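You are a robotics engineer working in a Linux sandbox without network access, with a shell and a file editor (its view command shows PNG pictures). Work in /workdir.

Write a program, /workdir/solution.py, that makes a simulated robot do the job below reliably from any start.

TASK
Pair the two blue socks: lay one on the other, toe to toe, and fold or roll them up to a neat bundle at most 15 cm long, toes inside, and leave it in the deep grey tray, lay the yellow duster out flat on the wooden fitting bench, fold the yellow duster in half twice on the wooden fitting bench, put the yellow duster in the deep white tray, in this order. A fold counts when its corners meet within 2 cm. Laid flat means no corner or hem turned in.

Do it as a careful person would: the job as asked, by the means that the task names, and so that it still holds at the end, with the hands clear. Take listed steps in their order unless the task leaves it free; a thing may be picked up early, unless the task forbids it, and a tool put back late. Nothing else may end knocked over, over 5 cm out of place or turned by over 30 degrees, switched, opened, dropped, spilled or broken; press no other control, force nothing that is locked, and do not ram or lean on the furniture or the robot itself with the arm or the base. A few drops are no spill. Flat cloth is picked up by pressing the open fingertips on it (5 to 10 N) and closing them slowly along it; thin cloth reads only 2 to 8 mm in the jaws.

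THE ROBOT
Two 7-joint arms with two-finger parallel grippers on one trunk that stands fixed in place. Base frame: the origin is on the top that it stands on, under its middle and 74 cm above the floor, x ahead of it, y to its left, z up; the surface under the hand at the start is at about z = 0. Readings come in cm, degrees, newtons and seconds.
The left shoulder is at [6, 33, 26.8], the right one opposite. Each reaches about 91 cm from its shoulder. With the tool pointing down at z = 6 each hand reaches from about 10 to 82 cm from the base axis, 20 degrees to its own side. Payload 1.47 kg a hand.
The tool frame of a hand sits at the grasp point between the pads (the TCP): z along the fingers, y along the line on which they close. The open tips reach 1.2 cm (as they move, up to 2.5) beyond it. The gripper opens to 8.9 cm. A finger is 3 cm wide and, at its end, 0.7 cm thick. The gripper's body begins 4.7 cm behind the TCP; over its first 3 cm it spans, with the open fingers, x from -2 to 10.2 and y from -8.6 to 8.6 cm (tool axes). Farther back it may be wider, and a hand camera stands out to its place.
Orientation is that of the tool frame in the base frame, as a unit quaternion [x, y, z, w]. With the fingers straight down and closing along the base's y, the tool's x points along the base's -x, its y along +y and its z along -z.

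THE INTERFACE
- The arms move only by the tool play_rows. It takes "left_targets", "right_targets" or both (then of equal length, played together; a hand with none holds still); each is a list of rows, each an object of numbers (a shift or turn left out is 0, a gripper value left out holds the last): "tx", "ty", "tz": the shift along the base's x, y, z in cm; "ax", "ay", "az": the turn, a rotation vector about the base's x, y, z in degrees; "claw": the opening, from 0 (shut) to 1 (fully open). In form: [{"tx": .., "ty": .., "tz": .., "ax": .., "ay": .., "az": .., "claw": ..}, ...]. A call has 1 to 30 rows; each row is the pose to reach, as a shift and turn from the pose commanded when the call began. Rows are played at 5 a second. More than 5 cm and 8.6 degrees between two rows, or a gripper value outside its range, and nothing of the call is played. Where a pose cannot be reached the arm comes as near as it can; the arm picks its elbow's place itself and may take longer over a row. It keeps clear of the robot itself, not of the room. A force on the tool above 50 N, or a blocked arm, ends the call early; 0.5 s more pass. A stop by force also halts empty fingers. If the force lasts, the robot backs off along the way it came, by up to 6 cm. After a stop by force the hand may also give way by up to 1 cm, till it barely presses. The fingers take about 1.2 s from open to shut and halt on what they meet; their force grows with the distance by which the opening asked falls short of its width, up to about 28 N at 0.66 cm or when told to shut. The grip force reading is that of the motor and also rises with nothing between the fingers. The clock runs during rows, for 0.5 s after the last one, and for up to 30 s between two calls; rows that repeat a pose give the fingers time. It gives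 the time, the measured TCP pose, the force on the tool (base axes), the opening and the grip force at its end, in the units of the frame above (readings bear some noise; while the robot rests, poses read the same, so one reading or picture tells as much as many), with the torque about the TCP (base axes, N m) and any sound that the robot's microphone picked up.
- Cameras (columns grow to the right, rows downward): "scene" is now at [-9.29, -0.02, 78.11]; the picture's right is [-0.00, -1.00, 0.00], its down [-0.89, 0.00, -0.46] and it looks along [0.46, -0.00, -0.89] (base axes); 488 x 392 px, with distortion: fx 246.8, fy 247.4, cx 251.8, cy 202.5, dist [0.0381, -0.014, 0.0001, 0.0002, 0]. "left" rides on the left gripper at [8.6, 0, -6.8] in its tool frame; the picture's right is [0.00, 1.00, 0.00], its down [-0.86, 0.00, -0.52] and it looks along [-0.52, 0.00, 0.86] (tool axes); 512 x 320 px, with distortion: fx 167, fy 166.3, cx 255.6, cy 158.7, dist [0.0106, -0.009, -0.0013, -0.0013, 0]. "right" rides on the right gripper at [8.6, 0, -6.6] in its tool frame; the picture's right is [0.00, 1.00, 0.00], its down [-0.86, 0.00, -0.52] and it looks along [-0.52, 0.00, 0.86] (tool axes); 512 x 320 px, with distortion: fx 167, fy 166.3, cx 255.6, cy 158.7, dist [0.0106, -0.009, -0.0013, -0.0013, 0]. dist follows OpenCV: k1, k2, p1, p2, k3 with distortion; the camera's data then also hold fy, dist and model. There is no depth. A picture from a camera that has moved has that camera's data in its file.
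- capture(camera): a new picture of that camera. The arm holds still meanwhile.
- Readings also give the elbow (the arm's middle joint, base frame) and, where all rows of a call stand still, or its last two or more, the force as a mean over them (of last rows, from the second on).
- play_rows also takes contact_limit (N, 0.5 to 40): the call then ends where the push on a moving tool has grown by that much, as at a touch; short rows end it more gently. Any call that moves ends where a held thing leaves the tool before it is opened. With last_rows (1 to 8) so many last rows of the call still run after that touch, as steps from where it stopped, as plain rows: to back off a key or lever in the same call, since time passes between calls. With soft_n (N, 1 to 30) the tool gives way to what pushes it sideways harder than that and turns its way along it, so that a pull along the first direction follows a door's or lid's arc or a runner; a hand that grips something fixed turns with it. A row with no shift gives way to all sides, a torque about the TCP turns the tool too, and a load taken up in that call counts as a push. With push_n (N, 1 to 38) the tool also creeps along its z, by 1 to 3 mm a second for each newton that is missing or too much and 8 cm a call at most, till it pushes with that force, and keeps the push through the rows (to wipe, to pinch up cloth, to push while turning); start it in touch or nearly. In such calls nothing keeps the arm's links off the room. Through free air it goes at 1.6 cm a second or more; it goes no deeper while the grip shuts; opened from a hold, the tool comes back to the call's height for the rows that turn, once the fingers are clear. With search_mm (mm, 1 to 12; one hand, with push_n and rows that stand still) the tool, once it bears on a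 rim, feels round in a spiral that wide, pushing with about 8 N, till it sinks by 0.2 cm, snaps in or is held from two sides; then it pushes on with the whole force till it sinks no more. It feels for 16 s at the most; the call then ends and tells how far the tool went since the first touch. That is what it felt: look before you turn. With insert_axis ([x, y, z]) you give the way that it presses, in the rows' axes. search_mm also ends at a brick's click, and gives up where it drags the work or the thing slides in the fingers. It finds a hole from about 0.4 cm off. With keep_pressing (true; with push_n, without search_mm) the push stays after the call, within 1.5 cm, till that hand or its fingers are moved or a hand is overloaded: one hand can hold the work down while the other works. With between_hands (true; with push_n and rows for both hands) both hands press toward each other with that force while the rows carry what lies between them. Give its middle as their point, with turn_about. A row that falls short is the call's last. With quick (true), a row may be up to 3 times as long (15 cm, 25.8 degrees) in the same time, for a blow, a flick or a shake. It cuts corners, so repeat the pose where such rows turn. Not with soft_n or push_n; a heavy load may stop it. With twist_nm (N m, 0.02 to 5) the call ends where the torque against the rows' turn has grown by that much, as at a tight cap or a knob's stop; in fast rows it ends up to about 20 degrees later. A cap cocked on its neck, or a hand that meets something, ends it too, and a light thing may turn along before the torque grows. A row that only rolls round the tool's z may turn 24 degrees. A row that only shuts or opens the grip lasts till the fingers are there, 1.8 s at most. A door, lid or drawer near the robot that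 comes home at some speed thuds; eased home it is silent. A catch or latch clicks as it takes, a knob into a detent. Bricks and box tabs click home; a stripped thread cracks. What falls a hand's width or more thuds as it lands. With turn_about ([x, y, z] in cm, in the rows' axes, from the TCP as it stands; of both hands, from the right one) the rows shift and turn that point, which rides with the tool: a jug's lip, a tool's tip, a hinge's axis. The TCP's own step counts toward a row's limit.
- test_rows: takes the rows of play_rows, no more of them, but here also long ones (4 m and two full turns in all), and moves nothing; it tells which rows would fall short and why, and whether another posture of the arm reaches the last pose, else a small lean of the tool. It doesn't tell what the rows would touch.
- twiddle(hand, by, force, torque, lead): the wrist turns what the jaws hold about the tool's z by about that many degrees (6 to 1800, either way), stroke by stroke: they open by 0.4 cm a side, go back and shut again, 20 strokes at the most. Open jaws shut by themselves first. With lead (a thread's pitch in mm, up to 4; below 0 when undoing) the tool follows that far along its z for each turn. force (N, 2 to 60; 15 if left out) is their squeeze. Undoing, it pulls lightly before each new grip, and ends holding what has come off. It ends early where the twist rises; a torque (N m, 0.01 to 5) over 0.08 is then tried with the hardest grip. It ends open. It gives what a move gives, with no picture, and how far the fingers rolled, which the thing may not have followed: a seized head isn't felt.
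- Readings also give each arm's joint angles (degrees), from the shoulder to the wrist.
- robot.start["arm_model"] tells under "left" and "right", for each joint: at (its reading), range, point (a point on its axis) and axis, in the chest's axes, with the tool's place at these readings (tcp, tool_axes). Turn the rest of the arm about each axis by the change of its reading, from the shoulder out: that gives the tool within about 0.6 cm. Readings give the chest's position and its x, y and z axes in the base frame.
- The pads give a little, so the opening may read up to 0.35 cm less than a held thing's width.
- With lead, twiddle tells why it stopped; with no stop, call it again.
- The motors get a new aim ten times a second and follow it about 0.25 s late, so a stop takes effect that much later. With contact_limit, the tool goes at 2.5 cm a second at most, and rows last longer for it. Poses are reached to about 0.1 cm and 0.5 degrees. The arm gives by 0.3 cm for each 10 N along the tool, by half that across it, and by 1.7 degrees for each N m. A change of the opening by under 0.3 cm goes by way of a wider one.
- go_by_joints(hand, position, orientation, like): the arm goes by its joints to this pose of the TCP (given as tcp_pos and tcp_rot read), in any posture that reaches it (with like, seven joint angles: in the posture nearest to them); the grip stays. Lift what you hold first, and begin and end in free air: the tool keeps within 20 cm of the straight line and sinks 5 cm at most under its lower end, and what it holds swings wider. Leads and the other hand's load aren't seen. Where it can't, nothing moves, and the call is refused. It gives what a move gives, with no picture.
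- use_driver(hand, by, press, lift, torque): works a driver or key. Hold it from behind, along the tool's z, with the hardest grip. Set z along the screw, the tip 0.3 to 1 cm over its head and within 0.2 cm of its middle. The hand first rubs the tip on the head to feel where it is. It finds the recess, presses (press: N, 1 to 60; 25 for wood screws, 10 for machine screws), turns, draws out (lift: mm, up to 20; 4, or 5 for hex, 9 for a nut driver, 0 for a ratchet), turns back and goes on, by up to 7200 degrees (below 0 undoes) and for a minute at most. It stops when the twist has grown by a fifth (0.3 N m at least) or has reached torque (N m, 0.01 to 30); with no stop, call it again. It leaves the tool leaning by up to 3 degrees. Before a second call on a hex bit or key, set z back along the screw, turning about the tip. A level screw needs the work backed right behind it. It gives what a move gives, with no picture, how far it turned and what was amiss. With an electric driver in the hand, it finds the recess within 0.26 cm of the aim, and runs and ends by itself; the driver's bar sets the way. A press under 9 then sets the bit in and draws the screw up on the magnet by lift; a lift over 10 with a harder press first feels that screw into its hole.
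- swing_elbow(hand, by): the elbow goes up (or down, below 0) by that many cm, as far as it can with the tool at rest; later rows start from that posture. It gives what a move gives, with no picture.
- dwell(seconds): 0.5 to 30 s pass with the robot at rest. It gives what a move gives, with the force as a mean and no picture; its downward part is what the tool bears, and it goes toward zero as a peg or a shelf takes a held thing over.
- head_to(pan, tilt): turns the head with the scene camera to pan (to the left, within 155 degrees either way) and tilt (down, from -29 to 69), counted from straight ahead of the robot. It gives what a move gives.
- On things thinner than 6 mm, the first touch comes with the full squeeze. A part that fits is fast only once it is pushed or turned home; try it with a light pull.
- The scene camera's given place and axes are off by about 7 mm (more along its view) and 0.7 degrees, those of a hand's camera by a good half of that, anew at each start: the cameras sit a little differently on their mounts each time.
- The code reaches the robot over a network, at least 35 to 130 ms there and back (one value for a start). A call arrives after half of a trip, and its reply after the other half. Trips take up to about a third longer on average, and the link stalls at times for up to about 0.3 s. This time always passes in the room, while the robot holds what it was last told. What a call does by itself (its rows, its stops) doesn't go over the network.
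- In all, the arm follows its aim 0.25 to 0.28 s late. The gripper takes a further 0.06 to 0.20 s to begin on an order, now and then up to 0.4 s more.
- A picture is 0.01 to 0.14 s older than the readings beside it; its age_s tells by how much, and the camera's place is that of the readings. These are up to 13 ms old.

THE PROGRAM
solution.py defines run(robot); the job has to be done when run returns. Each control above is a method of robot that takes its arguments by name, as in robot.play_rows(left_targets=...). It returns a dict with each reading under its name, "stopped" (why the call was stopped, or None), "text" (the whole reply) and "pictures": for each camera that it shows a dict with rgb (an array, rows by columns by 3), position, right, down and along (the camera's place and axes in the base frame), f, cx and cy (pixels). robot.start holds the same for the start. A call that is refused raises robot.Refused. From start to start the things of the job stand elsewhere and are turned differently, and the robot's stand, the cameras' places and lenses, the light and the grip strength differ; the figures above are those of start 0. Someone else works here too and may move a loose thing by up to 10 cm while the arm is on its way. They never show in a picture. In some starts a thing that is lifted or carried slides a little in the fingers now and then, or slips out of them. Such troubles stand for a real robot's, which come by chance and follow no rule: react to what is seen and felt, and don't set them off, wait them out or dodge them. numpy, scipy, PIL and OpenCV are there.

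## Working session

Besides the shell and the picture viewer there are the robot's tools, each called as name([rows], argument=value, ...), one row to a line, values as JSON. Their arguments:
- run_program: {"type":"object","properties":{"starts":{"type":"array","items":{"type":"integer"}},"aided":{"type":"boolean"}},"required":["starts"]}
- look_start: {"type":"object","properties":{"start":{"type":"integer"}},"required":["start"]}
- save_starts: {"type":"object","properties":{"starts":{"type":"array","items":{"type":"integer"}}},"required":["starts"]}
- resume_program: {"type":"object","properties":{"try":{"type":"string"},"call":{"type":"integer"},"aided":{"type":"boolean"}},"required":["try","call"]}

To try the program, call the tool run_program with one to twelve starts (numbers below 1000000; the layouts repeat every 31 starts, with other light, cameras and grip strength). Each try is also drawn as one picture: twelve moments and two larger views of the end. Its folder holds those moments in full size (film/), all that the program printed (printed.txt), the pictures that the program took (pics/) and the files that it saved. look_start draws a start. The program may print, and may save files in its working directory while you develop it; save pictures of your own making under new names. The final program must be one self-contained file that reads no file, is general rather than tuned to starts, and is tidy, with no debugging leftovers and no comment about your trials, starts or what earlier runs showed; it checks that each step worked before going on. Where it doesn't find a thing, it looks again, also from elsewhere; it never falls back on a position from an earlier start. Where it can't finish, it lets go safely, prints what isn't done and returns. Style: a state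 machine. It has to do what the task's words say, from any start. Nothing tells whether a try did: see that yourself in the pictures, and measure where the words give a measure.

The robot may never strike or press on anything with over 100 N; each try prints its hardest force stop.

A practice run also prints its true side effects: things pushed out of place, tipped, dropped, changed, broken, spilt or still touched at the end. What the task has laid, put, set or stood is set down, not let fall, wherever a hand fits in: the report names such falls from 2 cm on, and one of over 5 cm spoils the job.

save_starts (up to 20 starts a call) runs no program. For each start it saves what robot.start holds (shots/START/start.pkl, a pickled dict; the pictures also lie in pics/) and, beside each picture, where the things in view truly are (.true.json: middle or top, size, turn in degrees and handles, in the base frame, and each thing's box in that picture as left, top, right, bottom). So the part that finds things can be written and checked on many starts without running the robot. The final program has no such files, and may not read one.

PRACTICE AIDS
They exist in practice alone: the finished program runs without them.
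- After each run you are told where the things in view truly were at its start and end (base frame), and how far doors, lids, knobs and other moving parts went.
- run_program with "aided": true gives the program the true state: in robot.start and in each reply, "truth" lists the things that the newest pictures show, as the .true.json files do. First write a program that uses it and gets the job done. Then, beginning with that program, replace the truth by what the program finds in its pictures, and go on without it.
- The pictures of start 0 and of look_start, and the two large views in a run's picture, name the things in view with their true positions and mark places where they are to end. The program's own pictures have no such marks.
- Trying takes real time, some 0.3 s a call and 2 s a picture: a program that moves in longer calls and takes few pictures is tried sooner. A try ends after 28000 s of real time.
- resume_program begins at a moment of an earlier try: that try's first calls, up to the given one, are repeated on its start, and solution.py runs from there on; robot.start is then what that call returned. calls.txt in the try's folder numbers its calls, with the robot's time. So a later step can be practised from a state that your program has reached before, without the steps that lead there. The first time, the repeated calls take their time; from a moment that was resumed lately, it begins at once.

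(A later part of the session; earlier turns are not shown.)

```bash
cd /workdir; cat src/a_geometry.py
```

```text
"""Pairs the blue socks and puts them in the grey tray, then lays out the yellow duster, folds it
twice and puts it in the white tray.

Lengths are in cm and angles in degrees, in the robot's base frame; the bench top is at z = 0.
"""
from dataclasses import dataclass, field, replace
from itertools import chain, permutations, product

import cv2
import numpy as np
from scipy import ndimage
from scipy.optimize import least_squares
from scipy.spatial.transform import Rotation

HANDS = ("left", "right")
OTHER = {"left": "right", "right": "left"}
SHOULDER = {"left": np.array([6.0, 33.0, 26.8]), "right": np.array([6.0, -33.0, 26.8])}
OPEN = 8.89                 # widest opening of the jaws
CAMERA_IN_TOOL = np.array([8.6, 0.0, -6.7])
CAMERA_AXES = np.array([[0.0, 1.0, 0.0], [-0.855, 0.0, -0.518], [-0.518, 0.0, 0.855]])     # right, down, along
UPPER_ARM, FOREARM = 29.8, 35.1
ELBOW_SET = 10.2            # angle from the upper arm's axis forward to the elbow
FOREARM_SET = 12.75         # angle from the line between elbow and wrist down to the forearm's axis
HAND_LENGTH = 27.2          # from the shut fingertips back to the wrist
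WRIST_OFFSET = 7.6          # from the tool's axis across to the wrist joint
WRIST_SPAN = (14.0, 63.4)   # usable distances of the wrist joint from the shoulder
SHELF_HEIGHT, SHELF_DEPTH = 63.0, 24.0      # of the shelf on the wall behind the bench
ARM_BASE, MAST = 8.5, 4.0   # radii of the arms' bases and of the head's mast
ROLL_LIMIT = 160.0          # of the camera's heading, from straight away from the shoulder
SIGN = {"left": 1.0, "right": -1.0}
CLEAR = 11.0                # height at which the fingertips pass over everything on the bench


class Setback(Exception):
    """A step went wrong in a way that a new look and another attempt may mend."""


# --------------------------------------------------------------------------------------------
# Plane geometry and poses
# --------------------------------------------------------------------------------------------

def unit(angle):
    return np.stack([np.cos(np.radians(angle)), np.sin(np.radians(angle))], -1)


def heading(v):
    return np.degrees(np.arctan2(v[..., 1], v[..., 0]))


def wrap(angle, around=0.0, period=360.0):
    return (angle - around + period / 2) % period - period / 2 + around


def norm(v):
    return np.linalg.norm(v, axis=-1)


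def direction(v):
    return v / np.maximum(norm(v), 1e-9)[..., None]


def left_of(v):
    return np.stack([-v[..., 1], v[..., 0]], -1)


def dot(a, b):
    return (a * b).sum(axis=-1)


def cross(a, b):
    return a[..., 0] * b[..., 1] - a[..., 1] * b[..., 0]


def turned(v, angle):
    c, s = unit(angle)
    return np.asarray(v) @ np.array([[c, s], [-s, c]])


def fit_line(points):
    """Middle and direction of the best line through points, pointing from the first to the last."""
    middle = points.mean(axis=0)
    along = np.linalg.svd(points - middle, full_matrices=False)[2][0]
    return middle, along if along @ (points[-1] - points[0]) >= 0 else -along


def meet(a, b):
    """Where two lines, each given as (point, direction), cross."""
    slope = cross(a[1], b[1])
    return a[0] + a[1] * cross(b[0] - a[0], b[1]) / (slope if abs(slope) > 1e-6 else 1e-6)


def finger_length(opening):
    """How far the fingertips reach beyond the TCP: they swing forward as they close."""
    return 5.5 * np.sqrt(1 - (0.6448 - (OPEN - opening) / 11) ** 2) - 3.0


@dataclass
class Pose:
    """A hand's pose: where its fingertips are, the heading of its camera side (the jaws close
    across that), and the heading and angle by which the fingers lean from straight down."""
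    xy: np.ndarray
    z: float
    turn: float
    lean: np.ndarray = field(default_factory=lambda: np.zeros(2))

    def rotation(self):
        tilt = Rotation.from_rotvec([self.lean[1], -self.lean[0], 0.0], degrees=True)
        return tilt * Rotation.from_euler("yz", [180.0, self.turn - 180.0], degrees=True)

    def tcp(self, opening):
        return np.r_[self.xy, self.z] - self.rotation().apply([0.0, 0.0, finger_length(opening)])

    def toward(self, other, share):
        return Pose(self.xy + (other.xy - self.xy) * share, self.z + (other.z - self.z) * share,
                    self.turn + (other.turn - self.turn) * share, self.lean + (other.lean - self.lean) * share)

    def round_to(self, other, pivot, share):
        """Like toward, but on an arc round a pivot."""
        bearing, reach = ((1 - share) * of(self.xy - pivot) + share * of(other.xy - pivot) for of in (heading, norm))
        return replace(self.toward(other, share), xy=pivot + unit(bearing) * reach)

    def at(self, index):
        """One pose out of a pose whose fields are arrays."""
        shape = np.broadcast_shapes(self.xy.shape[:-1], np.shape(self.z), np.shape(self.turn))
        xy, lean = (np.broadcast_to(v, shape + (2,))[index] for v in (self.xy, self.lean))
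        return Pose(xy, *(float(np.broadcast_to(v, shape)[index]) for v in (self.z, self.turn)), lean)

    def shifted(self, by=(0.0, 0.0), up=0.0):
        return replace(self, xy=self.xy + by, z=self.z + up)

    @staticmethod
    def stacked(poses):
        return Pose(*(np.array([getattr(pose, name) for pose in poses]) for name in ("xy", "z", "turn", "lean")))

    @staticmethod
    def of_tool(tcp, rotation, opening):
        fingers = rotation.apply([0.0, 0.0, 1.0])
        lean = direction(fingers[:2]) * np.degrees(np.arccos(np.clip(-fingers[2], -1, 1)))
        upright = Rotation.from_rotvec([-lean[1], lean[0], 0.0], degrees=True) * rotation
        tip = tcp + fingers * finger_length(opening)
        return Pose(tip[:2], float(tip[2]), heading(upright.apply([1.0, 0.0, 0.0])), lean)


@dataclass
class Box:
    """A rectangle on the bench."""
    centre: np.ndarray
    angle: float
    size: np.ndarray

    def local(self, xy):
        return turned(xy - self.centre, -self.angle)

    def distance(self, xy):
        """How far points are outside it; below zero inside."""
        beyond = np.abs(self.local(xy)) - self.size / 2
        return norm(np.maximum(beyond, 0.0)) + np.minimum(beyond.max(axis=-1), 0.0)

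    def corners(self):
        return self.centre + turned(np.array([[1, 1], [-1, 1], [-1, -1], [1, -1]]) * self.size / 2, self.angle)

    @staticmethod
    def around(points):
        """The least rectangle round points, with its long side first."""
        centre, size, angle = cv2.minAreaRect(np.asarray(points, np.float32))
        return Box(np.array(centre), angle + 90 * (size[0] < size[1]), np.array(sorted(size, reverse=True)))


class Balls:
    """Balls that cover something. Their centres may have leading axes, for many places at once."""

    def __init__(self, centres, radii):
        self.centres, self.radii = np.asarray(centres, float), np.asarray(radii, float)

    def gap(self, other):
        apart = norm(self.centres[..., :, None, :] - other.centres[..., None, :, :])
        return (apart - self.radii[:, None] - other.radii).min(axis=(-1, -2))


class Arm(Balls):
    """An arm at a pose, with its elbow straight up. The pose's fields may be arrays."""
    RADII = np.array([8.8, 6.5, 6.5, 5.0, 6.0, 5.5, 10.5, 7.5, 4.5, 5.0, 5.0])
    TOPS = np.array([8.8, 6.0, 6.0, 4.7, 6.0, 5.0, 5.3, 5.3, 4.5, 5.0, 5.0])     # how far each part rises over its middle
    HAND = slice(-3, None)

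    def __init__(self, hand, pose):
        def raised(xy, z):
            xy, z = np.broadcast_arrays(xy, np.asarray(z)[..., None])
            return np.concatenate([xy, z[..., :1]], -1)

        def slope_of(v):
            return np.degrees(np.arctan2(dot(v, outward), v[..., 2]))

        def sloping(angle):
            return raised(outward[..., :2] * unit(angle)[..., 1:], unit(angle)[..., 0])

        shoulder, tilt = SHOULDER[hand], unit(norm(pose.lean))
        fingers = raised(direction(pose.lean) * tilt[..., 1:], -tilt[..., 0])
        tip = raised(pose.xy, pose.z)
        flange, body = tip - HAND_LENGTH * fingers, tip - 9.5 * fingers
        outward = raised(direction((flange - shoulder)[..., :2]), 0.0)
        wrist = flange - WRIST_OFFSET * direction(outward - fingers * dot(outward, fingers)[..., None])
        span = norm(wrist - shoulder)
        bend = np.arccos(np.clip((UPPER_ARM ** 2 + span ** 2 - FOREARM ** 2) / (2 * UPPER_ARM * span), -1, 1))
        upper = slope_of(wrist - shoulder) - np.degrees(bend) - ELBOW_SET
        elbow = shoulder + UPPER_ARM * sloping(upper + ELBOW_SET)
        fore = slope_of(wrist - elbow) + FOREARM_SET
        camera, across = raised(unit(pose.turn), 0.0), raised(unit(pose.turn + 90), 0.0)
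        parts = [shoulder + 15.5 * sloping(upper), *(elbow + raised(side * left_of(outward), 0.0) for side in (-7.0, 1.5)),
                 *(wrist - length * sloping(fore) for length in (28.0, 21.0, 11.0)), wrist, flange,
                 body + 8.6 * camera, body + 3.0 * across, body - 3.0 * across]
        super().__init__(np.stack(np.broadcast_arrays(*parts), -2), self.RADII)
        self.roll = pose.turn - heading(outward)
        self.joints = (-SIGN[hand] * heading(outward), upper, 0.0, fore - upper, 0.0, slope_of(fingers) % 360 - fore, SIGN[hand] * self.roll)
        self.limits = np.minimum(np.minimum(span - WRIST_SPAN[0], WRIST_SPAN[1] - span), (ROLL_LIMIT - np.abs(self.roll)) / 3)


class Room:
    """The bench, the walls that may stand along it, the trays on it and where an idle hand waits."""

    def __init__(self, bench):
        self.bench = bench
        self.trays = {}
        normals = unit(bench.angle + np.arange(4) * 90.0)
        offsets = normals @ bench.centre + np.tile(bench.size / 2, 2)
        back = 1 if offsets[1] > offsets[3] else 3
        right_end = 0 if normals[0, 1] < normals[2, 1] else 2
        self.wall_normals, self.wall_offsets = normals[[back, right_end]], offsets[[back, right_end]]
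        self.home = {hand: self.farthest_aside(hand) for hand in HANDS}

    def farthest_aside(self, hand):
        bearing, reach = (v.ravel() for v in np.meshgrid(SIGN[hand] * np.arange(-45.0, 61.0, 5.0), np.arange(29.0, 56.0, 2.0)))
        poses = Pose(SHOULDER[hand][:2] + reach[:, None] * unit(bearing), CLEAR, bearing)
        return poses.at(np.argmax(SIGN[hand] * poses.xy[:, 1] - reach + 30 * np.minimum(self.margin(hand, poses), 1.0)))

    def off_obstacles(self, xy):
        """How far points of the bench top are from the trays and the robot's own feet."""
        feet = [norm(xy - foot[:2]) - 7.5 for foot in (*SHOULDER.values(), np.zeros(2))]
        return np.min(feet + [tray.distance(xy) for tray in self.trays.values()], axis=0)

    def free(self, xy):
        """How far points are inside the clear part of the bench top."""
        return np.minimum(-self.bench.distance(xy), self.off_obstacles(xy))

    def margin(self, hand, pose, alone=False):
        """The room, in cm, that an arm has left at poses to its own limits, the robot and the walls,
        and when it works alone also to the other arm at home."""
        arm = Arm(hand, pose)
        xy, z = arm.centres[..., :2], arm.centres[..., 2]
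        off_walls = self.wall_offsets - xy @ self.wall_normals.T - arm.radii[:, None]
        margins = [off_walls.min(axis=-1), norm(xy) - MAST - arm.radii,
                   3 * np.maximum(SHELF_HEIGHT - z - arm.TOPS, off_walls[..., 0] - SHELF_DEPTH),
                   *((norm(xy - base[:2]) - ARM_BASE - arm.radii)[..., Arm.HAND] for base in SHOULDER.values())]
        margin = np.minimum(np.concatenate(margins, -1).min(axis=-1), arm.limits)
        return np.minimum(margin, arm.gap(Arm(OTHER[hand], self.home[OTHER[hand]]))) if alone else margin

    def leaning(self, hand, pose, alone=False):
        """The least extra lean, away from the shoulder or toward it, that brings poses within
        reach, and the margin that they have with it."""
        outward = direction(pose.xy - SHOULDER[hand][:2])
        best_lean, best = pose.lean + 0 * outward, self.margin(hand, pose, alone)
        for extra in np.outer(np.arange(5.0, 46.0, 5.0), (1, -1)).ravel():
            if np.all(best >= 0):
                break
            lean = pose.lean + outward * extra
            margin = self.margin(hand, replace(pose, lean=lean), alone)
            better = (best < 0) & (margin > best + 0.2) & (norm(lean) <= 55)
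            best_lean, best = np.where(better[..., None], lean, best_lean), np.where(better, margin, best)
        return best_lean, best

    def within_reach(self, hand, pose):
        return replace(pose, lean=self.leaning(hand, pose)[0])


def unwound(hand, pose):
    """The same pose with its turn counted so that the wrist is not rolled past its stop."""
    return replace(pose, turn=pose.turn + wrap(Arm(hand, pose).roll) - Arm(hand, pose).roll)
```

```bash
cd /workdir; cat src/b_vision.py
```

```text
# --------------------------------------------------------------------------------------------
# Pictures
# --------------------------------------------------------------------------------------------

BENCH_SIZE = np.array([134.0, 78.0])
TRAY_SIDE, TRAY_HEIGHT, TRAY_FLOOR = 20.0, 4.6, 0.4


class Grid:
    """A square raster on a level plane; rows run along x and columns along y."""

    def __init__(self, centre, half, cell):
        self.cell = cell
        self.origin = np.asarray(centre, float) - half
        steps = np.arange(int(2 * half / cell) + 1) * cell
        self.points = np.stack(np.meshgrid(self.origin[0] + steps, self.origin[1] + steps, indexing="ij"), -1)

    def sample(self, values, xy, outside=0.0):
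        index = np.moveaxis((np.asarray(xy, float) - self.origin) / self.cell, -1, 0)
        flat = ndimage.map_coordinates(values.astype(np.float32), index.reshape(2, -1), order=1, cval=outside)
        return flat.reshape(index.shape[1:])

    def blobs(self, mask, least_area):
        """The connected parts of a mask, largest first."""
        labels, count = ndimage.label(mask)
        areas = np.bincount(labels.ravel(), minlength=count + 1)[1:] * self.cell ** 2
        return [labels == i + 1 for i in np.argsort(-areas) if areas[i] >= least_area]

    def outline(self, mask, spacing):
        """Evenly spaced points anticlockwise round a blob."""
        contours = cv2.findContours(mask.astype(np.uint8), cv2.RETR_EXTERNAL, cv2.CHAIN_APPROX_NONE)[0]
        points = self.origin + max(contours, key=len)[:, 0, ::-1] * self.cell
        points = ndimage.gaussian_filter1d(points, 1.2, axis=0, mode="wrap")
        if cross(points, np.roll(points, -1, axis=0)).sum() < 0:
            points = points[::-1]
        loop = np.vstack([points, points[:1]])
        run = np.r_[0.0, np.cumsum(norm(np.diff(loop, axis=0)))]
        marks = np.linspace(0, run[-1], max(int(run[-1] / spacing), 8), endpoint=False)
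        return np.stack([np.interp(marks, run, loop[:, k]) for k in range(2)], -1)


class View:
    """One picture with the place of its camera."""

    def __init__(self, picture):
        self.rgb = np.asarray(picture["rgb"], np.float32)
        self.position = np.array(picture["position"], float)
        self.axes = np.array([picture["right"], picture["down"], picture["along"]], float)
        self.focal = np.array([picture["f"], picture.get("fy", picture["f"])], float)
        self.middle = np.array([picture["cx"], picture["cy"]], float)
        self.lens = np.array(picture.get("dist", np.zeros(5)), float)
        self.blocked = np.zeros(self.rgb.shape[:2], bool)

    def project(self, points):
        local = (np.asarray(points, float) - self.position) @ self.axes.T
        depth = np.maximum(local[..., 2], 1e-3)
        x, y = local[..., 0] / depth, local[..., 1] / depth
        k1, k2, p1, p2, k3 = self.lens
        r2 = np.minimum(x * x + y * y, 4.5)
        gain = 1 + r2 * (k1 + r2 * (k2 + r2 * k3))
        bent = np.stack([x * gain + 2 * p1 * x * y + p2 * (r2 + 2 * x * x),
                         y * gain + p1 * (r2 + 2 * y * y) + 2 * p2 * x * y], -1)
        return np.where(local[..., 2:] > 0.5, np.clip(bent * self.focal + self.middle, -1e4, 1e4), -1e4)

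    def from_above(self, grid, z):
        """The colours of a level plane as seen from above, and where that plane is in view."""
        points = np.dstack([grid.points, np.full(grid.points.shape[:2], z)])
        pixels = self.project(points).astype(np.float32)
        colours = cv2.remap(cv2.GaussianBlur(self.rgb, (0, 0), 0.6), pixels, None, cv2.INTER_LINEAR)
        seen = cv2.remap((~self.blocked).astype(np.float32), pixels, None, cv2.INTER_LINEAR) > 0.99
        return colours + 4.0, seen

    def block(self, balls):
        """Marks the parts of the picture that balls cover."""
        canvas = self.blocked.astype(np.uint8)
        for centre, radius in zip(balls.centres, balls.radii):
            ray = direction(centre - self.position)
            side = direction(np.cross(ray, self.axes[1]))
            pixels = self.project(centre + 1.05 * radius * unit(np.arange(0.0, 360.0, 30.0)) @ [side, np.cross(ray, side)])
            if pixels.min() > -1e4:
                cv2.fillConvexPoly(canvas, cv2.convexHull(pixels.round().astype(np.int32)), 1)
        self.blocked = canvas > 0

    def block_fingers(self, tcp, rotation, opening):
        """Marks the parts of a hand camera's picture that its own gripper covers."""
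        canvas = np.zeros(self.blocked.shape, np.uint8)
        end = finger_length(opening)
        for side in (-1, 1):
            corners = [[x, side * (opening / 2 + y), z] for x in (-1.7, 1.7)
                       for y, z in ((-0.15, end + 0.15), (1.1, end + 0.15), (-0.3, -4.7), (4.4, -4.7), (2.0, end - 2.5))]
            pixels = self.project(tcp + rotation.apply(corners))
            cv2.fillConvexPoly(canvas, cv2.convexHull(pixels.round().astype(np.int32)), 1)
        canvas[int(self.project(tcp + rotation.apply([2.0, 0.0, -4.4]))[1]):] = 1
        self.blocked = canvas > 0

    def mount_error(self, tcp, rotation):
        """How far a hand camera sits from its given place, in tool axes, judged by where its open
        fingertips appear. None if they do not stand out from what is behind them."""
        def expected(error):
            marks = []
            for side in (-1, 1):
                near = self.project(tcp + rotation.apply([1.43, side * (OPEN / 2 + 0.49), 1.2] - error))
                far = self.project(tcp + rotation.apply([-1.0, side * OPEN / 2, 1.2] - error))
                marks += [near[0], near[1], far[0]]
            return np.array(marks)

        found = []
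        for side, (u, v, _) in zip((-1, 1), expected(np.zeros(3)).round().astype(int).reshape(2, 3)):
            window = cv2.GaussianBlur(self.rgb[v - 16:v + 44, u - 28:u + 28].max(axis=2), (0, 0), 0.6)
            window = cv2.resize(window, None, fx=4, fy=4, interpolation=cv2.INTER_CUBIC)
            dark, light = np.percentile(window, [12, 60])
            labels, _ = ndimage.label(window < (dark + light) / 2)
            if light < 1.6 * dark or not labels[-1].any():
                return None
            rows, columns = np.nonzero(labels == np.bincount(labels[-1])[1:].argmax() + 1)
            innermost = columns.max() + 1 if side < 0 else columns.min()
            found += [(columns[rows < rows.min() + 10].mean() + 0.5) / 4 + u - 28.5,
                      rows.min() / 4 + v - 16.5, innermost / 4 + u - 28.5]
        fit = least_squares(lambda error: expected(error) - found, np.zeros(3))
        return fit.x if np.abs(fit.fun).max() < 1.5 and norm(fit.x) < 2.0 else None


def is_yellow(colours):
    red, green, blue = np.moveaxis(colours, -1, 0)
    fair = (green > 1.9 * blue) & (red < 1.55 * green) & (red > green) & (red > 35)
    return ndimage.binary_propagation(fair & (green > 2.25 * blue), mask=fair)


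def is_blue(colours):
    red, green, blue = np.moveaxis(colours, -1, 0)
    sure = (blue > 1.42 * red) & (blue > 1.17 * green) & (blue > 30)
    sure = ndimage.binary_opening(sure, iterations=2)
    return ndimage.binary_dilation(sure, iterations=4, mask=blue > red)


@dataclass
class Corner:
    """A corner of an outline."""
    xy: np.ndarray
    inward: np.ndarray      # along its bisector
    angle: float
    legs: tuple             # how far the outline runs straight before and after it
    blunt: float            # how far the outline stays from the point
    index: int

    def quality(self):
        """Near 1 for a sharp right angle with straight sides, as a cloth's own corner has."""
        sides = np.clip(np.array(self.legs) / 6.0, 0.0, 1.0) ** 0.7
        return float(np.exp(-((self.angle - 88) / 20) ** 2 - (max(self.blunt - 0.3, 0.0) / 0.45) ** 2) * sides.prod())


class Shape:
    """A patch of cloth as seen from above."""
    SPACING = 0.2

    def __init__(self, grid, mask, seen):
        self.grid, self.mask = grid, ndimage.binary_fill_holes(mask)
        self.points = grid.points[self.mask]
        self.area = len(self.points) * grid.cell ** 2
        self.centre = self.points.mean(axis=0)
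        self.outline = grid.outline(self.mask, self.SPACING)
        self.unseen = grid.sample(ndimage.binary_erosion(seen, iterations=3), self.outline) < 0.5
        self.whole = not self.unseen.any()
        self.box = Box.around(self.outline)

    def arc(self, index, start, end):
        """The outline from start to end cm after the point with this index."""
        first, last = round(start / self.SPACING), round(end / self.SPACING)
        step = 1 if last >= first else -1
        return self.outline[(index + np.arange(first, last + step, step)) % len(self.outline)]

    def straight_run(self, index, sign):
        length = 2.0
        while length < 40:
            points = self.arc(index, sign * 0.7, sign * (length + 0.5))
            middle, along = fit_line(points)
            if np.abs(cross(points - middle, along)).max() > 0.2 + 0.01 * length:
                break
            length += 0.5
        return length

    def corners(self, widest=140.0):
        span = round(1.8 / self.SPACING)
        before = np.roll(self.outline, span, axis=0) - self.outline
        after = np.roll(self.outline, -span, axis=0) - self.outline
        angles = np.degrees(np.arctan2(cross(after, before), (after * before).sum(axis=1))) % 360
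        sharpest = angles == ndimage.minimum_filter1d(angles, 2 * span + 1, mode="wrap")
        hidden = ndimage.maximum_filter1d(self.unseen.astype(int), 2 * span + 1, mode="wrap") > 0
        found = []
        for i in np.nonzero(sharpest & (angles < widest) & ~hidden)[0]:
            legs = [self.straight_run(i, sign) for sign in (-1, 1)]
            back, ahead = (fit_line(self.arc(i, sign * 0.7, sign * min(max(leg - 0.5, 2.0), 4.5)))
                           for sign, leg in zip((-1, 1), legs))
            point = meet(back, ahead)
            blunt = float(norm(self.arc(i, -1.5, 1.5) - point).min())
            found.append(Corner(point if blunt < 0.7 else self.outline[i], direction(back[1] + ahead[1]),
                                (heading(back[1]) - heading(ahead[1])) % 360, tuple(legs), blunt, int(i)))
        return found


def cloth_in(view, colour, around, z=0.3, half=34.0, least_area=25.0):
    """The patches of a colour within a square on the bench, largest first."""
    grid = Grid(around, half, 0.1)
    colours, seen = view.from_above(grid, z)
    return [Shape(grid, blob, seen) for blob in grid.blobs(colour(colours) & seen, least_area)]


def shift_since(shape, view, colour, near):
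    """How far a shape's outline round a point is out in a newer picture; None if it is not there."""
    grid = Grid(near, 9.0, 0.1)
    colours, seen = view.from_above(grid, 0.3)
    mask = ndimage.binary_opening(colour(colours) & seen, iterations=2)
    distance = ndimage.distance_transform_edt(~(mask & ndimage.binary_dilation(seen & ~mask))) * grid.cell
    points = shape.outline[norm(shape.outline - near) < norm(shape.outline - near).min() + 3.5]
    points = points[grid.sample(ndimage.binary_erosion(seen, iterations=6), points) > 0.5]
    if len(points) < 10 or not mask.any():
        return None
    shifts = Grid(np.zeros(2), 1.5, 0.1).points.reshape(-1, 2)
    misfit = np.minimum(grid.sample(distance, points + shifts[:, None], 1.0), 1.0).mean(axis=1)
    best = (misfit + 0.06 * norm(shifts)).argmin()
    return shifts[best] if misfit[best] < 0.5 else None


def square_corners(shape):
    """The corners, in order, of a patch that has four square corners and straight sides; else None."""
    corners = sorted(sorted(shape.corners(), key=Corner.quality)[-4:], key=lambda corner: corner.index)
    if not shape.whole or len(corners) < 4 or min(corner.quality() for corner in corners) < 0.45:
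        return None
    points = np.array([corner.xy for corner in corners])
    sides = np.roll(points, -1, axis=0) - points
    dents = cross(direction(sides)[:, None], shape.outline - points[:, None]).min(axis=0)
    return corners if np.abs(dents).max() < 1.3 else None


class Sock:
    """The middle line of a sock, or of two that lie on each other: from the toe by the bend to the cuff."""

    def __init__(self, shape):
        self.shape, box = shape, shape.box
        along, across = box.local(shape.points).T
        marks = np.linspace(-1, 1, 15) * max(box.size[0] / 2 - 5.0, 1.0)
        slices = [across[np.abs(along - mark) < 0.5] for mark in marks]
        line = box.centre + turned(np.c_[marks, [piece.mean() for piece in slices]], box.angle)
        halves = fit_line(line[5::-1]), fit_line(line[-6:])
        self.bend = meet(*halves) if abs(cross(halves[0][1], halves[1][1])) > 0.4 else line[7]
        ends = []
        for _, outward in halves:
            out = (shape.points - self.bend) @ outward
            ends.append((np.sum(out > out.max() - 2.5), outward, self.bend + outward * out.max()))
        (_, self.foot, self.toe), (_, self.leg, self.cuff) = sorted(ends, key=lambda end: end[0])
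        self.chord = direction(self.cuff - self.toe)
        self.heel_side = np.sign(cross(self.chord, self.bend - self.toe))      # 1 on the chord's left
        self.length = norm(self.toe - self.bend) + norm(self.cuff - self.bend)
        self.width = max(np.ptp(piece) for piece in slices)

    def on_foot(self, back, aside):
        """The point that lies so far back from the toe, and so far from the middle line toward the sole."""
        return self.toe - self.foot * back - left_of(self.foot) * self.heel_side * aside


class Surfaces:
    """Where a level plane in a picture shows cloth, wood, or something grey or white."""

    def __init__(self, view, grid, z):
        colours, seen = view.from_above(grid, z)
        self.cloth = seen & (is_yellow(colours) | is_blue(colours))
        bare = seen & ~self.cloth & (colours.max(axis=-1) > 30)
        self.warmth = np.log(colours[..., 0] / colours[..., 2])
        self.brightness = colours[..., 1]
        self.wood = bare & (self.warmth > np.percentile(np.r_[self.warmth[bare], 0.5], 88) - 0.3)
        self.plain = bare & ~self.wood


def bench_in(views):
    """The rectangle of the wooden top that the robot stands on, from the head's pictures. It is
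    fitted to the wood's edges together with the error in the camera's mounting."""
    grid = Grid((20.0, 10.0), 115.0, 0.5)
    woods = [ndimage.binary_opening(Surfaces(view, grid, 0.0).wood, iterations=3) for view in views]
    parts = grid.blobs(ndimage.binary_dilation(np.any(woods, axis=0), iterations=4), 3000.0)
    if not parts:
        return None
    rough = Box.around(grid.points[parts[0] & np.any(woods, axis=0)])
    rays = []
    for view, wood in zip(views, woods):
        edge = grid.points[ndimage.binary_dilation(~wood) & wood & ndimage.binary_erosion(view.from_above(grid, 0.0)[1], iterations=3)]
        edge = edge[np.abs(rough.distance(edge)) < 9.0][::3]
        rays.append((np.c_[edge, np.zeros(len(edge))] - view.position) @ view.axes.T)

    def misfit(x, tolerance):
        bench, shift, twist = Box(x[:2], x[2], BENCH_SIZE), x[3:6], Rotation.from_rotvec(x[6:], degrees=True)
        parts = [x[3:] * tolerance * 0.4] * 8
        for view, local in zip(views, rays):
            origin, ray = view.position + shift @ view.axes, twist.apply(local) @ view.axes
            parts.append(bench.distance(origin[:2] - ray[:, :2] * origin[2] / ray[:, 2:]))
        return np.concatenate(parts)

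    x = np.r_[rough.centre, rough.angle, np.zeros(6)]
    for tolerance in (4.0, 2.0, 1.0):
        x = least_squares(misfit, x, loss="arctan", f_scale=tolerance, args=(tolerance,)).x
    return Box(x[:2], x[2], BENCH_SIZE)


def trays_in(view, bench, around):
    """The trays that a hand's picture shows near a point, each as (how white it is, its rim)."""
    grid = Grid(around, 42.0, 0.4)
    rim, foot = Surfaces(view, grid, TRAY_HEIGHT), Surfaces(view, grid, 0.0)
    on_bench = bench.distance(grid.points) < 1.0
    plain = rim.plain & on_bench & ~foot.wood
    inside = (plain - 3.0 * rim.wood - 0.7 * foot.wood - 1.0 * ~on_bench).astype(np.float32)
    outside = (rim.wood | foot.wood).astype(np.float32)
    offsets, trays = Grid(np.zeros(2), 18.0, grid.cell).points, []
    for _ in range(2):
        fits = []
        for angle in np.arange(0.0, 90.0, 2.5):
            beyond = Box(np.zeros(2), angle, np.full(2, TRAY_SIDE)).distance(offsets)
            score = sum(cv2.filter2D(values, -1, part.astype(np.float32), borderType=cv2.BORDER_CONSTANT)
                        for values, part in ((inside, beyond < 0), (outside, (beyond >= 0) & (beyond < 1.6))))
            fits.append((score.max(), Box(grid.points.reshape(-1, 2)[score.argmax()], angle, np.full(2, TRAY_SIDE))))
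        tray = max(fits, key=lambda fit: fit[0])[1]
        within = tray.distance(grid.points) < -0.5
        if plain[within].mean() < 0.5 or rim.wood[within].mean() > 0.05:
            break
        near, floor = rim.wood & (tray.distance(grid.points) < 12.0), plain & (tray.distance(grid.points) < -2.0)
        brighter = np.percentile(rim.brightness[floor], 70) / np.median(rim.brightness[near])
        warmer = np.median(rim.warmth[floor]) - np.median(rim.warmth[near])
        trays.append(((brighter - 1.28) / 0.2 + (warmer + 0.51) / 0.05, tray))
        inside[within] = -3.0
    return trays
```

```bash
cd /workdir; cat src/c_arms.py
```

```text
# --------------------------------------------------------------------------------------------
# Arms
# --------------------------------------------------------------------------------------------

class Arms:
    """Moves, pinches and looks with either hand or both. Paths are given as {hand: [Pose, ...]}."""

    def __init__(self, robot):
        self.robot = robot
        self.room = None
        self.reading = robot.start
        self.aim = {hand: self.measured(hand) for hand in HANDS}
        self.turn = {hand: self.turn_by_joints(hand) for hand in HANDS}
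        self.opening = {hand: OPEN for hand in HANDS}
        self.mount_errors = {hand: [] for hand in HANDS}

    def measured(self, hand):
        return np.array(self.reading[hand + "_tcp_pos"], float), Rotation.from_quat(self.reading[hand + "_tcp_rot"])

    def joints(self, hand):
        return np.array(self.reading[hand + "_joint angles"], float)

    def turn_by_joints(self, hand):
        """Roughly the hand's turn, counted the way that its wrist is wound."""
        outward = heading(self.measured(hand)[0][:2] - SHOULDER[hand][:2])
        return outward + self.joints(hand)[6] * SIGN[hand]

    def force(self, hand):
        return np.array(self.reading.get(hand + "_mean force", self.reading[hand + "_ft_force"]), float)

    def width(self, hand):
        return float(self.reading[hand + "_gripper_width"])

    def pose(self, hand):
        pose = Pose.of_tool(*self.aim[hand], self.opening[hand])
        return replace(pose, turn=wrap(pose.turn, self.turn[hand]))

    def move(self, control, goals, **arguments):
        """Calls one of the robot's controls and returns why it stopped short of the goals, if it did."""
        try:
            self.reading = control(**arguments)
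        except self.robot.Refused as refusal:
            raise Setback(f"a move was refused: {refusal}")
        stopped = self.reading["stopped"]
        for hand, goal in goals.items():
            position, rotation = self.measured(hand)
            miss = norm(position - goal.tcp(self.opening[hand]))
            if stopped or miss > 0.8 or np.degrees((rotation * goal.rotation().inv()).magnitude()) > 3:
                self.aim[hand], self.turn[hand] = (position, rotation), self.turn_by_joints(hand)
            else:
                self.aim[hand], self.turn[hand] = (goal.tcp(self.opening[hand]), goal.rotation()), goal.turn
            if miss > 2.0 and not stopped:
                stopped = f"the {hand} hand fell short"
        return stopped

    def play(self, rows, **options):
        """Plays rows of poses, as many for each hand, and returns why they were stopped, if they were."""
        def row(hand, pose):
            position, rotation = self.aim[hand]
            values = (*(pose.tcp(self.opening[hand]) - position), *(pose.rotation() * rotation.inv()).as_rotvec(degrees=True),
                      self.opening[hand] / OPEN)
            return dict(zip(("tx", "ty", "tz", "ax", "ay", "az", "claw"), map(float, values)))

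        for first in range(0, len(next(iter(rows.values()))), 30):
            part = {hand: poses[first:first + 30] for hand, poses in rows.items()}
            targets = {hand + "_targets": [row(hand, pose) for pose in poses] for hand, poses in part.items()}
            stopped = self.move(self.robot.play_rows, {hand: poses[-1] for hand, poses in part.items()}, **targets, **options)
            if stopped:
                return stopped
        return None

    def rows_along(self, paths, step):
        rows = {hand: [] for hand in paths}
        last = {hand: self.pose(hand) for hand in paths}
        for goals in zip(*paths.values()):
            goals = dict(zip(paths, goals))
            count = 1
            for hand, goal in goals.items():
                swing = np.hypot(goal.turn - last[hand].turn, norm(goal.lean - last[hand].lean))
                way = norm(goal.tcp(0.0) - last[hand].tcp(0.0))
                count = max(count, int(np.ceil(way / step)), int(np.ceil(swing / 7.8)))
            for hand, goal in goals.items():
                rows[hand] += [last[hand].toward(goal, k / count) for k in range(1, count + 1)]
            last = goals
        return rows

    def glide(self, paths, step=4.4, opening=None):
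        """Moves through the poses, step cm a row at most. Both hands pass their poses together."""
        if opening is not None:
            self.opening.update({hand: opening for hand in paths})
        paths = {hand: [self.room.within_reach(hand, pose) for pose in path] for hand, path in paths.items()}
        stopped = self.play(self.rows_along(paths, step))
        if stopped:
            raise Setback(stopped)

    def feel(self, goals, step, force):
        """Moves toward the goals until a hand meets that much resistance; tells whether one did."""
        stopped = self.play(self.rows_along({hand: [goal] for hand, goal in goals.items()}, step), contact_limit=force)
        if stopped and "as much as was asked" not in stopped:
            raise Setback(stopped)
        return bool(stopped)

    def swing(self, hand, goal):
        """Goes to a pose by the joints, which also sets the elbow straight up."""
        stopped = self.move(self.robot.go_by_joints, {hand: goal}, hand=hand, position=goal.tcp(self.opening[hand]).tolist(),
                            orientation=goal.rotation().as_quat().tolist(), like=[float(q) for q in Arm(hand, goal).joints])
        if stopped:
            raise Setback(stopped)

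    def route(self, hand, goal, other_pose):
        """The way to a goal, direct or by one pose between, that keeps most clear, and how cramped it is."""
        start, base, other = self.pose(hand), SHOULDER[hand][:2], Arm(OTHER[hand], other_pose)
        start = replace(start, z=max(start.z, CLEAR))

        def cramped(a, b):
            shares = np.linspace(0.1, 0.9, 7)
            poses = Pose.stacked([a.round_to(b, base, share) for share in shares])
            poses.z += 0.016 * shares * (1 - shares) * (norm(a.xy - base) - norm(b.xy - base)) ** 2
            margins = np.minimum(self.room.margin(hand, poses), Arm(hand, poses).gap(other) - 1.0)
            return np.maximum(0.5 - margins, 0.0).sum() + norm(a.xy - b.xy) / 100

        ways = [(cramped(start, goal), [goal])]
        for share in (0.0, 0.5, 1.0) if ways[0][0] > 1.0 else ():
            bearing = heading(start.round_to(goal, base, share).xy - base)
            roll = (Arm(hand, start).roll + Arm(hand, goal).roll) / 2
            for reach in (29.0, 37.0, 45.0, 53.0, 61.0):
                between = Pose(base + unit(bearing) * reach, CLEAR, bearing + roll)
                ways.append((0.5 + cramped(start, between) + cramped(between, goal), [between, goal]))
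        return min(ways, key=lambda way: way[0])

    def travel(self, goals, opening=None):
        """Takes hands through free air to their goals, one after the other, and an idle hand home."""
        goals = {hand: self.room.within_reach(hand, replace(goal, z=max(goal.z, CLEAR))) for hand, goal in goals.items()}
        jaws = {hand: opening if opening is not None and hand in goals else self.opening[hand] for hand in HANDS}
        goals = {**self.room.home, **goals}
        now = {hand: self.pose(hand) for hand in HANDS}
        rising = {hand: [replace(now[hand], z=max(now[hand].z, CLEAR))] for hand in HANDS
                  if now[hand].z < CLEAR - 1.0 or jaws[hand] != self.opening[hand]}
        if rising:
            self.opening.update(jaws)
            self.glide(rising)
        orders = [{first: self.route(first, goals[first], now[second]), second: self.route(second, goals[second], goals[first])}
                  for first, second in OTHER.items()]
        for hand, (_, poses) in min(orders, key=lambda order: sum(way[0] for way in order.values())).items():
            if len(self.rows_along({hand: [goals[hand]]}, 0.5)[hand]) > 1 or abs(self.joints(hand)[2]) > 15:
                for pose in poses:
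                    self.swing(hand, pose)

    def straighten(self, hand):
        """Brings an arm out of whatever posture it has: low into the nearest roomy place, then elbow up."""
        now = self.pose(hand)
        places = Pose(Grid(now.xy, 36.0, 3.0).points.reshape(-1, 2), CLEAR + 3.0, now.turn)
        other = Arm(OTHER[hand], self.pose(OTHER[hand]))
        room = np.minimum(self.room.margin(hand, places), Arm(hand, places).gap(other))
        place = places.at(np.argmax(np.minimum(room, 5.0) - norm(places.xy - now.xy) / 20))
        self.glide({hand: [place]})
        self.swing(hand, place)

    def set_jaws(self, poses, opening, rows=1):
        self.opening.update({hand: opening for hand in poses})
        stopped = self.play(self.rows_along({hand: [pose] * rows for hand, pose in poses.items()}, 4.4))
        if stopped:
            raise Setback(stopped)

    def pinch(self, grips, top=1.0, press=0.45):
        """Presses the open fingertips on cloth that is no higher than top and closes them along it."""
        self.glide({hand: [replace(grip, z=top + 0.3)] for hand, grip in grips.items()}, 3.0)
        pressed = {}
        for hand, grip in grips.items():
            self.feel({hand: replace(grip, z=-0.3)}, 0.4, 3.5)
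            surface = Pose.of_tool(*self.measured(hand), self.opening[hand]).z
            pressed[hand] = replace(grip, z=max(surface - press, 0.03))
        self.set_jaws(pressed, 0.0, rows=5)
        self.check_hold(grips)

    def check_hold(self, hands):
        for hand in hands:
            if self.width(hand) < 0.15:
                raise Setback(f"the {hand} hand holds nothing")

    def let_go(self, hands, opening=3.0, wipe=None):
        """Opens the jaws and rises, first sliding by the shift that wipe gives for a hand."""
        poses = {hand: self.pose(hand) for hand in hands}
        self.set_jaws(poses, opening)
        if wipe:
            poses = {hand: pose.shifted(wipe[hand]) for hand, pose in poses.items()}
            self.glide({hand: [pose] for hand, pose in poses.items()}, 1.2)
        self.glide({hand: [pose.shifted(up=3), pose.shifted(up=8)] for hand, pose in poses.items()}, 2.7)

    def scene(self, pan, tilt=66.0):
        self.move(self.robot.head_to, {}, pan=pan, tilt=tilt)
        return self.picture("scene")

    def picture(self, camera):
        view = View(self.robot.capture(camera=camera)["pictures"][camera])
        if camera != "scene":
            self.correct(view, camera)
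            view.block(Arm(OTHER[camera], self.pose(OTHER[camera])))
            for base in SHOULDER.values():
                view.block(Balls([[*base[:2], z] for z in (3, 9, 15, 21, 27)], [6.0, 6.0, 6.5, 8.5, 10.0]))
        return view

    def correct(self, view, hand):
        tcp, rotation = self.measured(hand)
        if self.width(hand) > OPEN - 0.1:
            error = view.mount_error(tcp, rotation)
            if error is not None:
                self.mount_errors[hand].append(error)
        if self.mount_errors[hand]:
            view.position = view.position + rotation.apply(np.median(self.mount_errors[hand], axis=0))
        view.block_fingers(tcp, rotation, self.width(hand))

    def lookout(self, box, hands):
        """A hand and a pose from which its camera has a box on the bench in view, clear of its fingers."""
        options, marks = [], np.c_[box.corners(), np.zeros(4)]
        for hand, height, slant, roll in product(hands, (36.0, 44.0), (0, 8, -8, 16, -16, 24, -24, 32), np.arange(-135.0, 136.0, 22.5)):
            now, outward = self.pose(hand), direction(box.centre - SHOULDER[hand][:2])
            turn = heading(outward) + roll
            pose = Pose(np.zeros(2), 0.0, turn, unit(turn) * 13.0 + outward * slant)
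            camera = np.r_[box.centre - outward * height * np.tan(np.radians(slant)), height]
            tip = camera - pose.tcp(OPEN) - pose.rotation().apply(CAMERA_IN_TOOL)
            pose = replace(pose, xy=tip[:2], z=tip[2])
            right, down, along = CAMERA_AXES @ pose.rotation().inv().apply(marks - camera).T
            cut = np.max([np.abs(right) - 1.4 * along, -down - 0.88 * along, down - 0.13 * along, np.zeros(4)])
            cost = (cut + height / 8 + abs(slant) / 4 + abs(turn - now.turn) / 90 + norm(pose.xy - now.xy) / 40
                    - 5 * min(self.room.margin(hand, pose, alone=True), 0.5))
            options.append((cost, hand, pose))
        return min(options, key=lambda option: option[0])[1:]

    def look(self, box, hands=HANDS):
        """A picture of a part of the bench from above."""
        hand, pose = self.lookout(box, hands)
        self.travel({hand: pose}, OPEN)
        return self.picture(hand)
```

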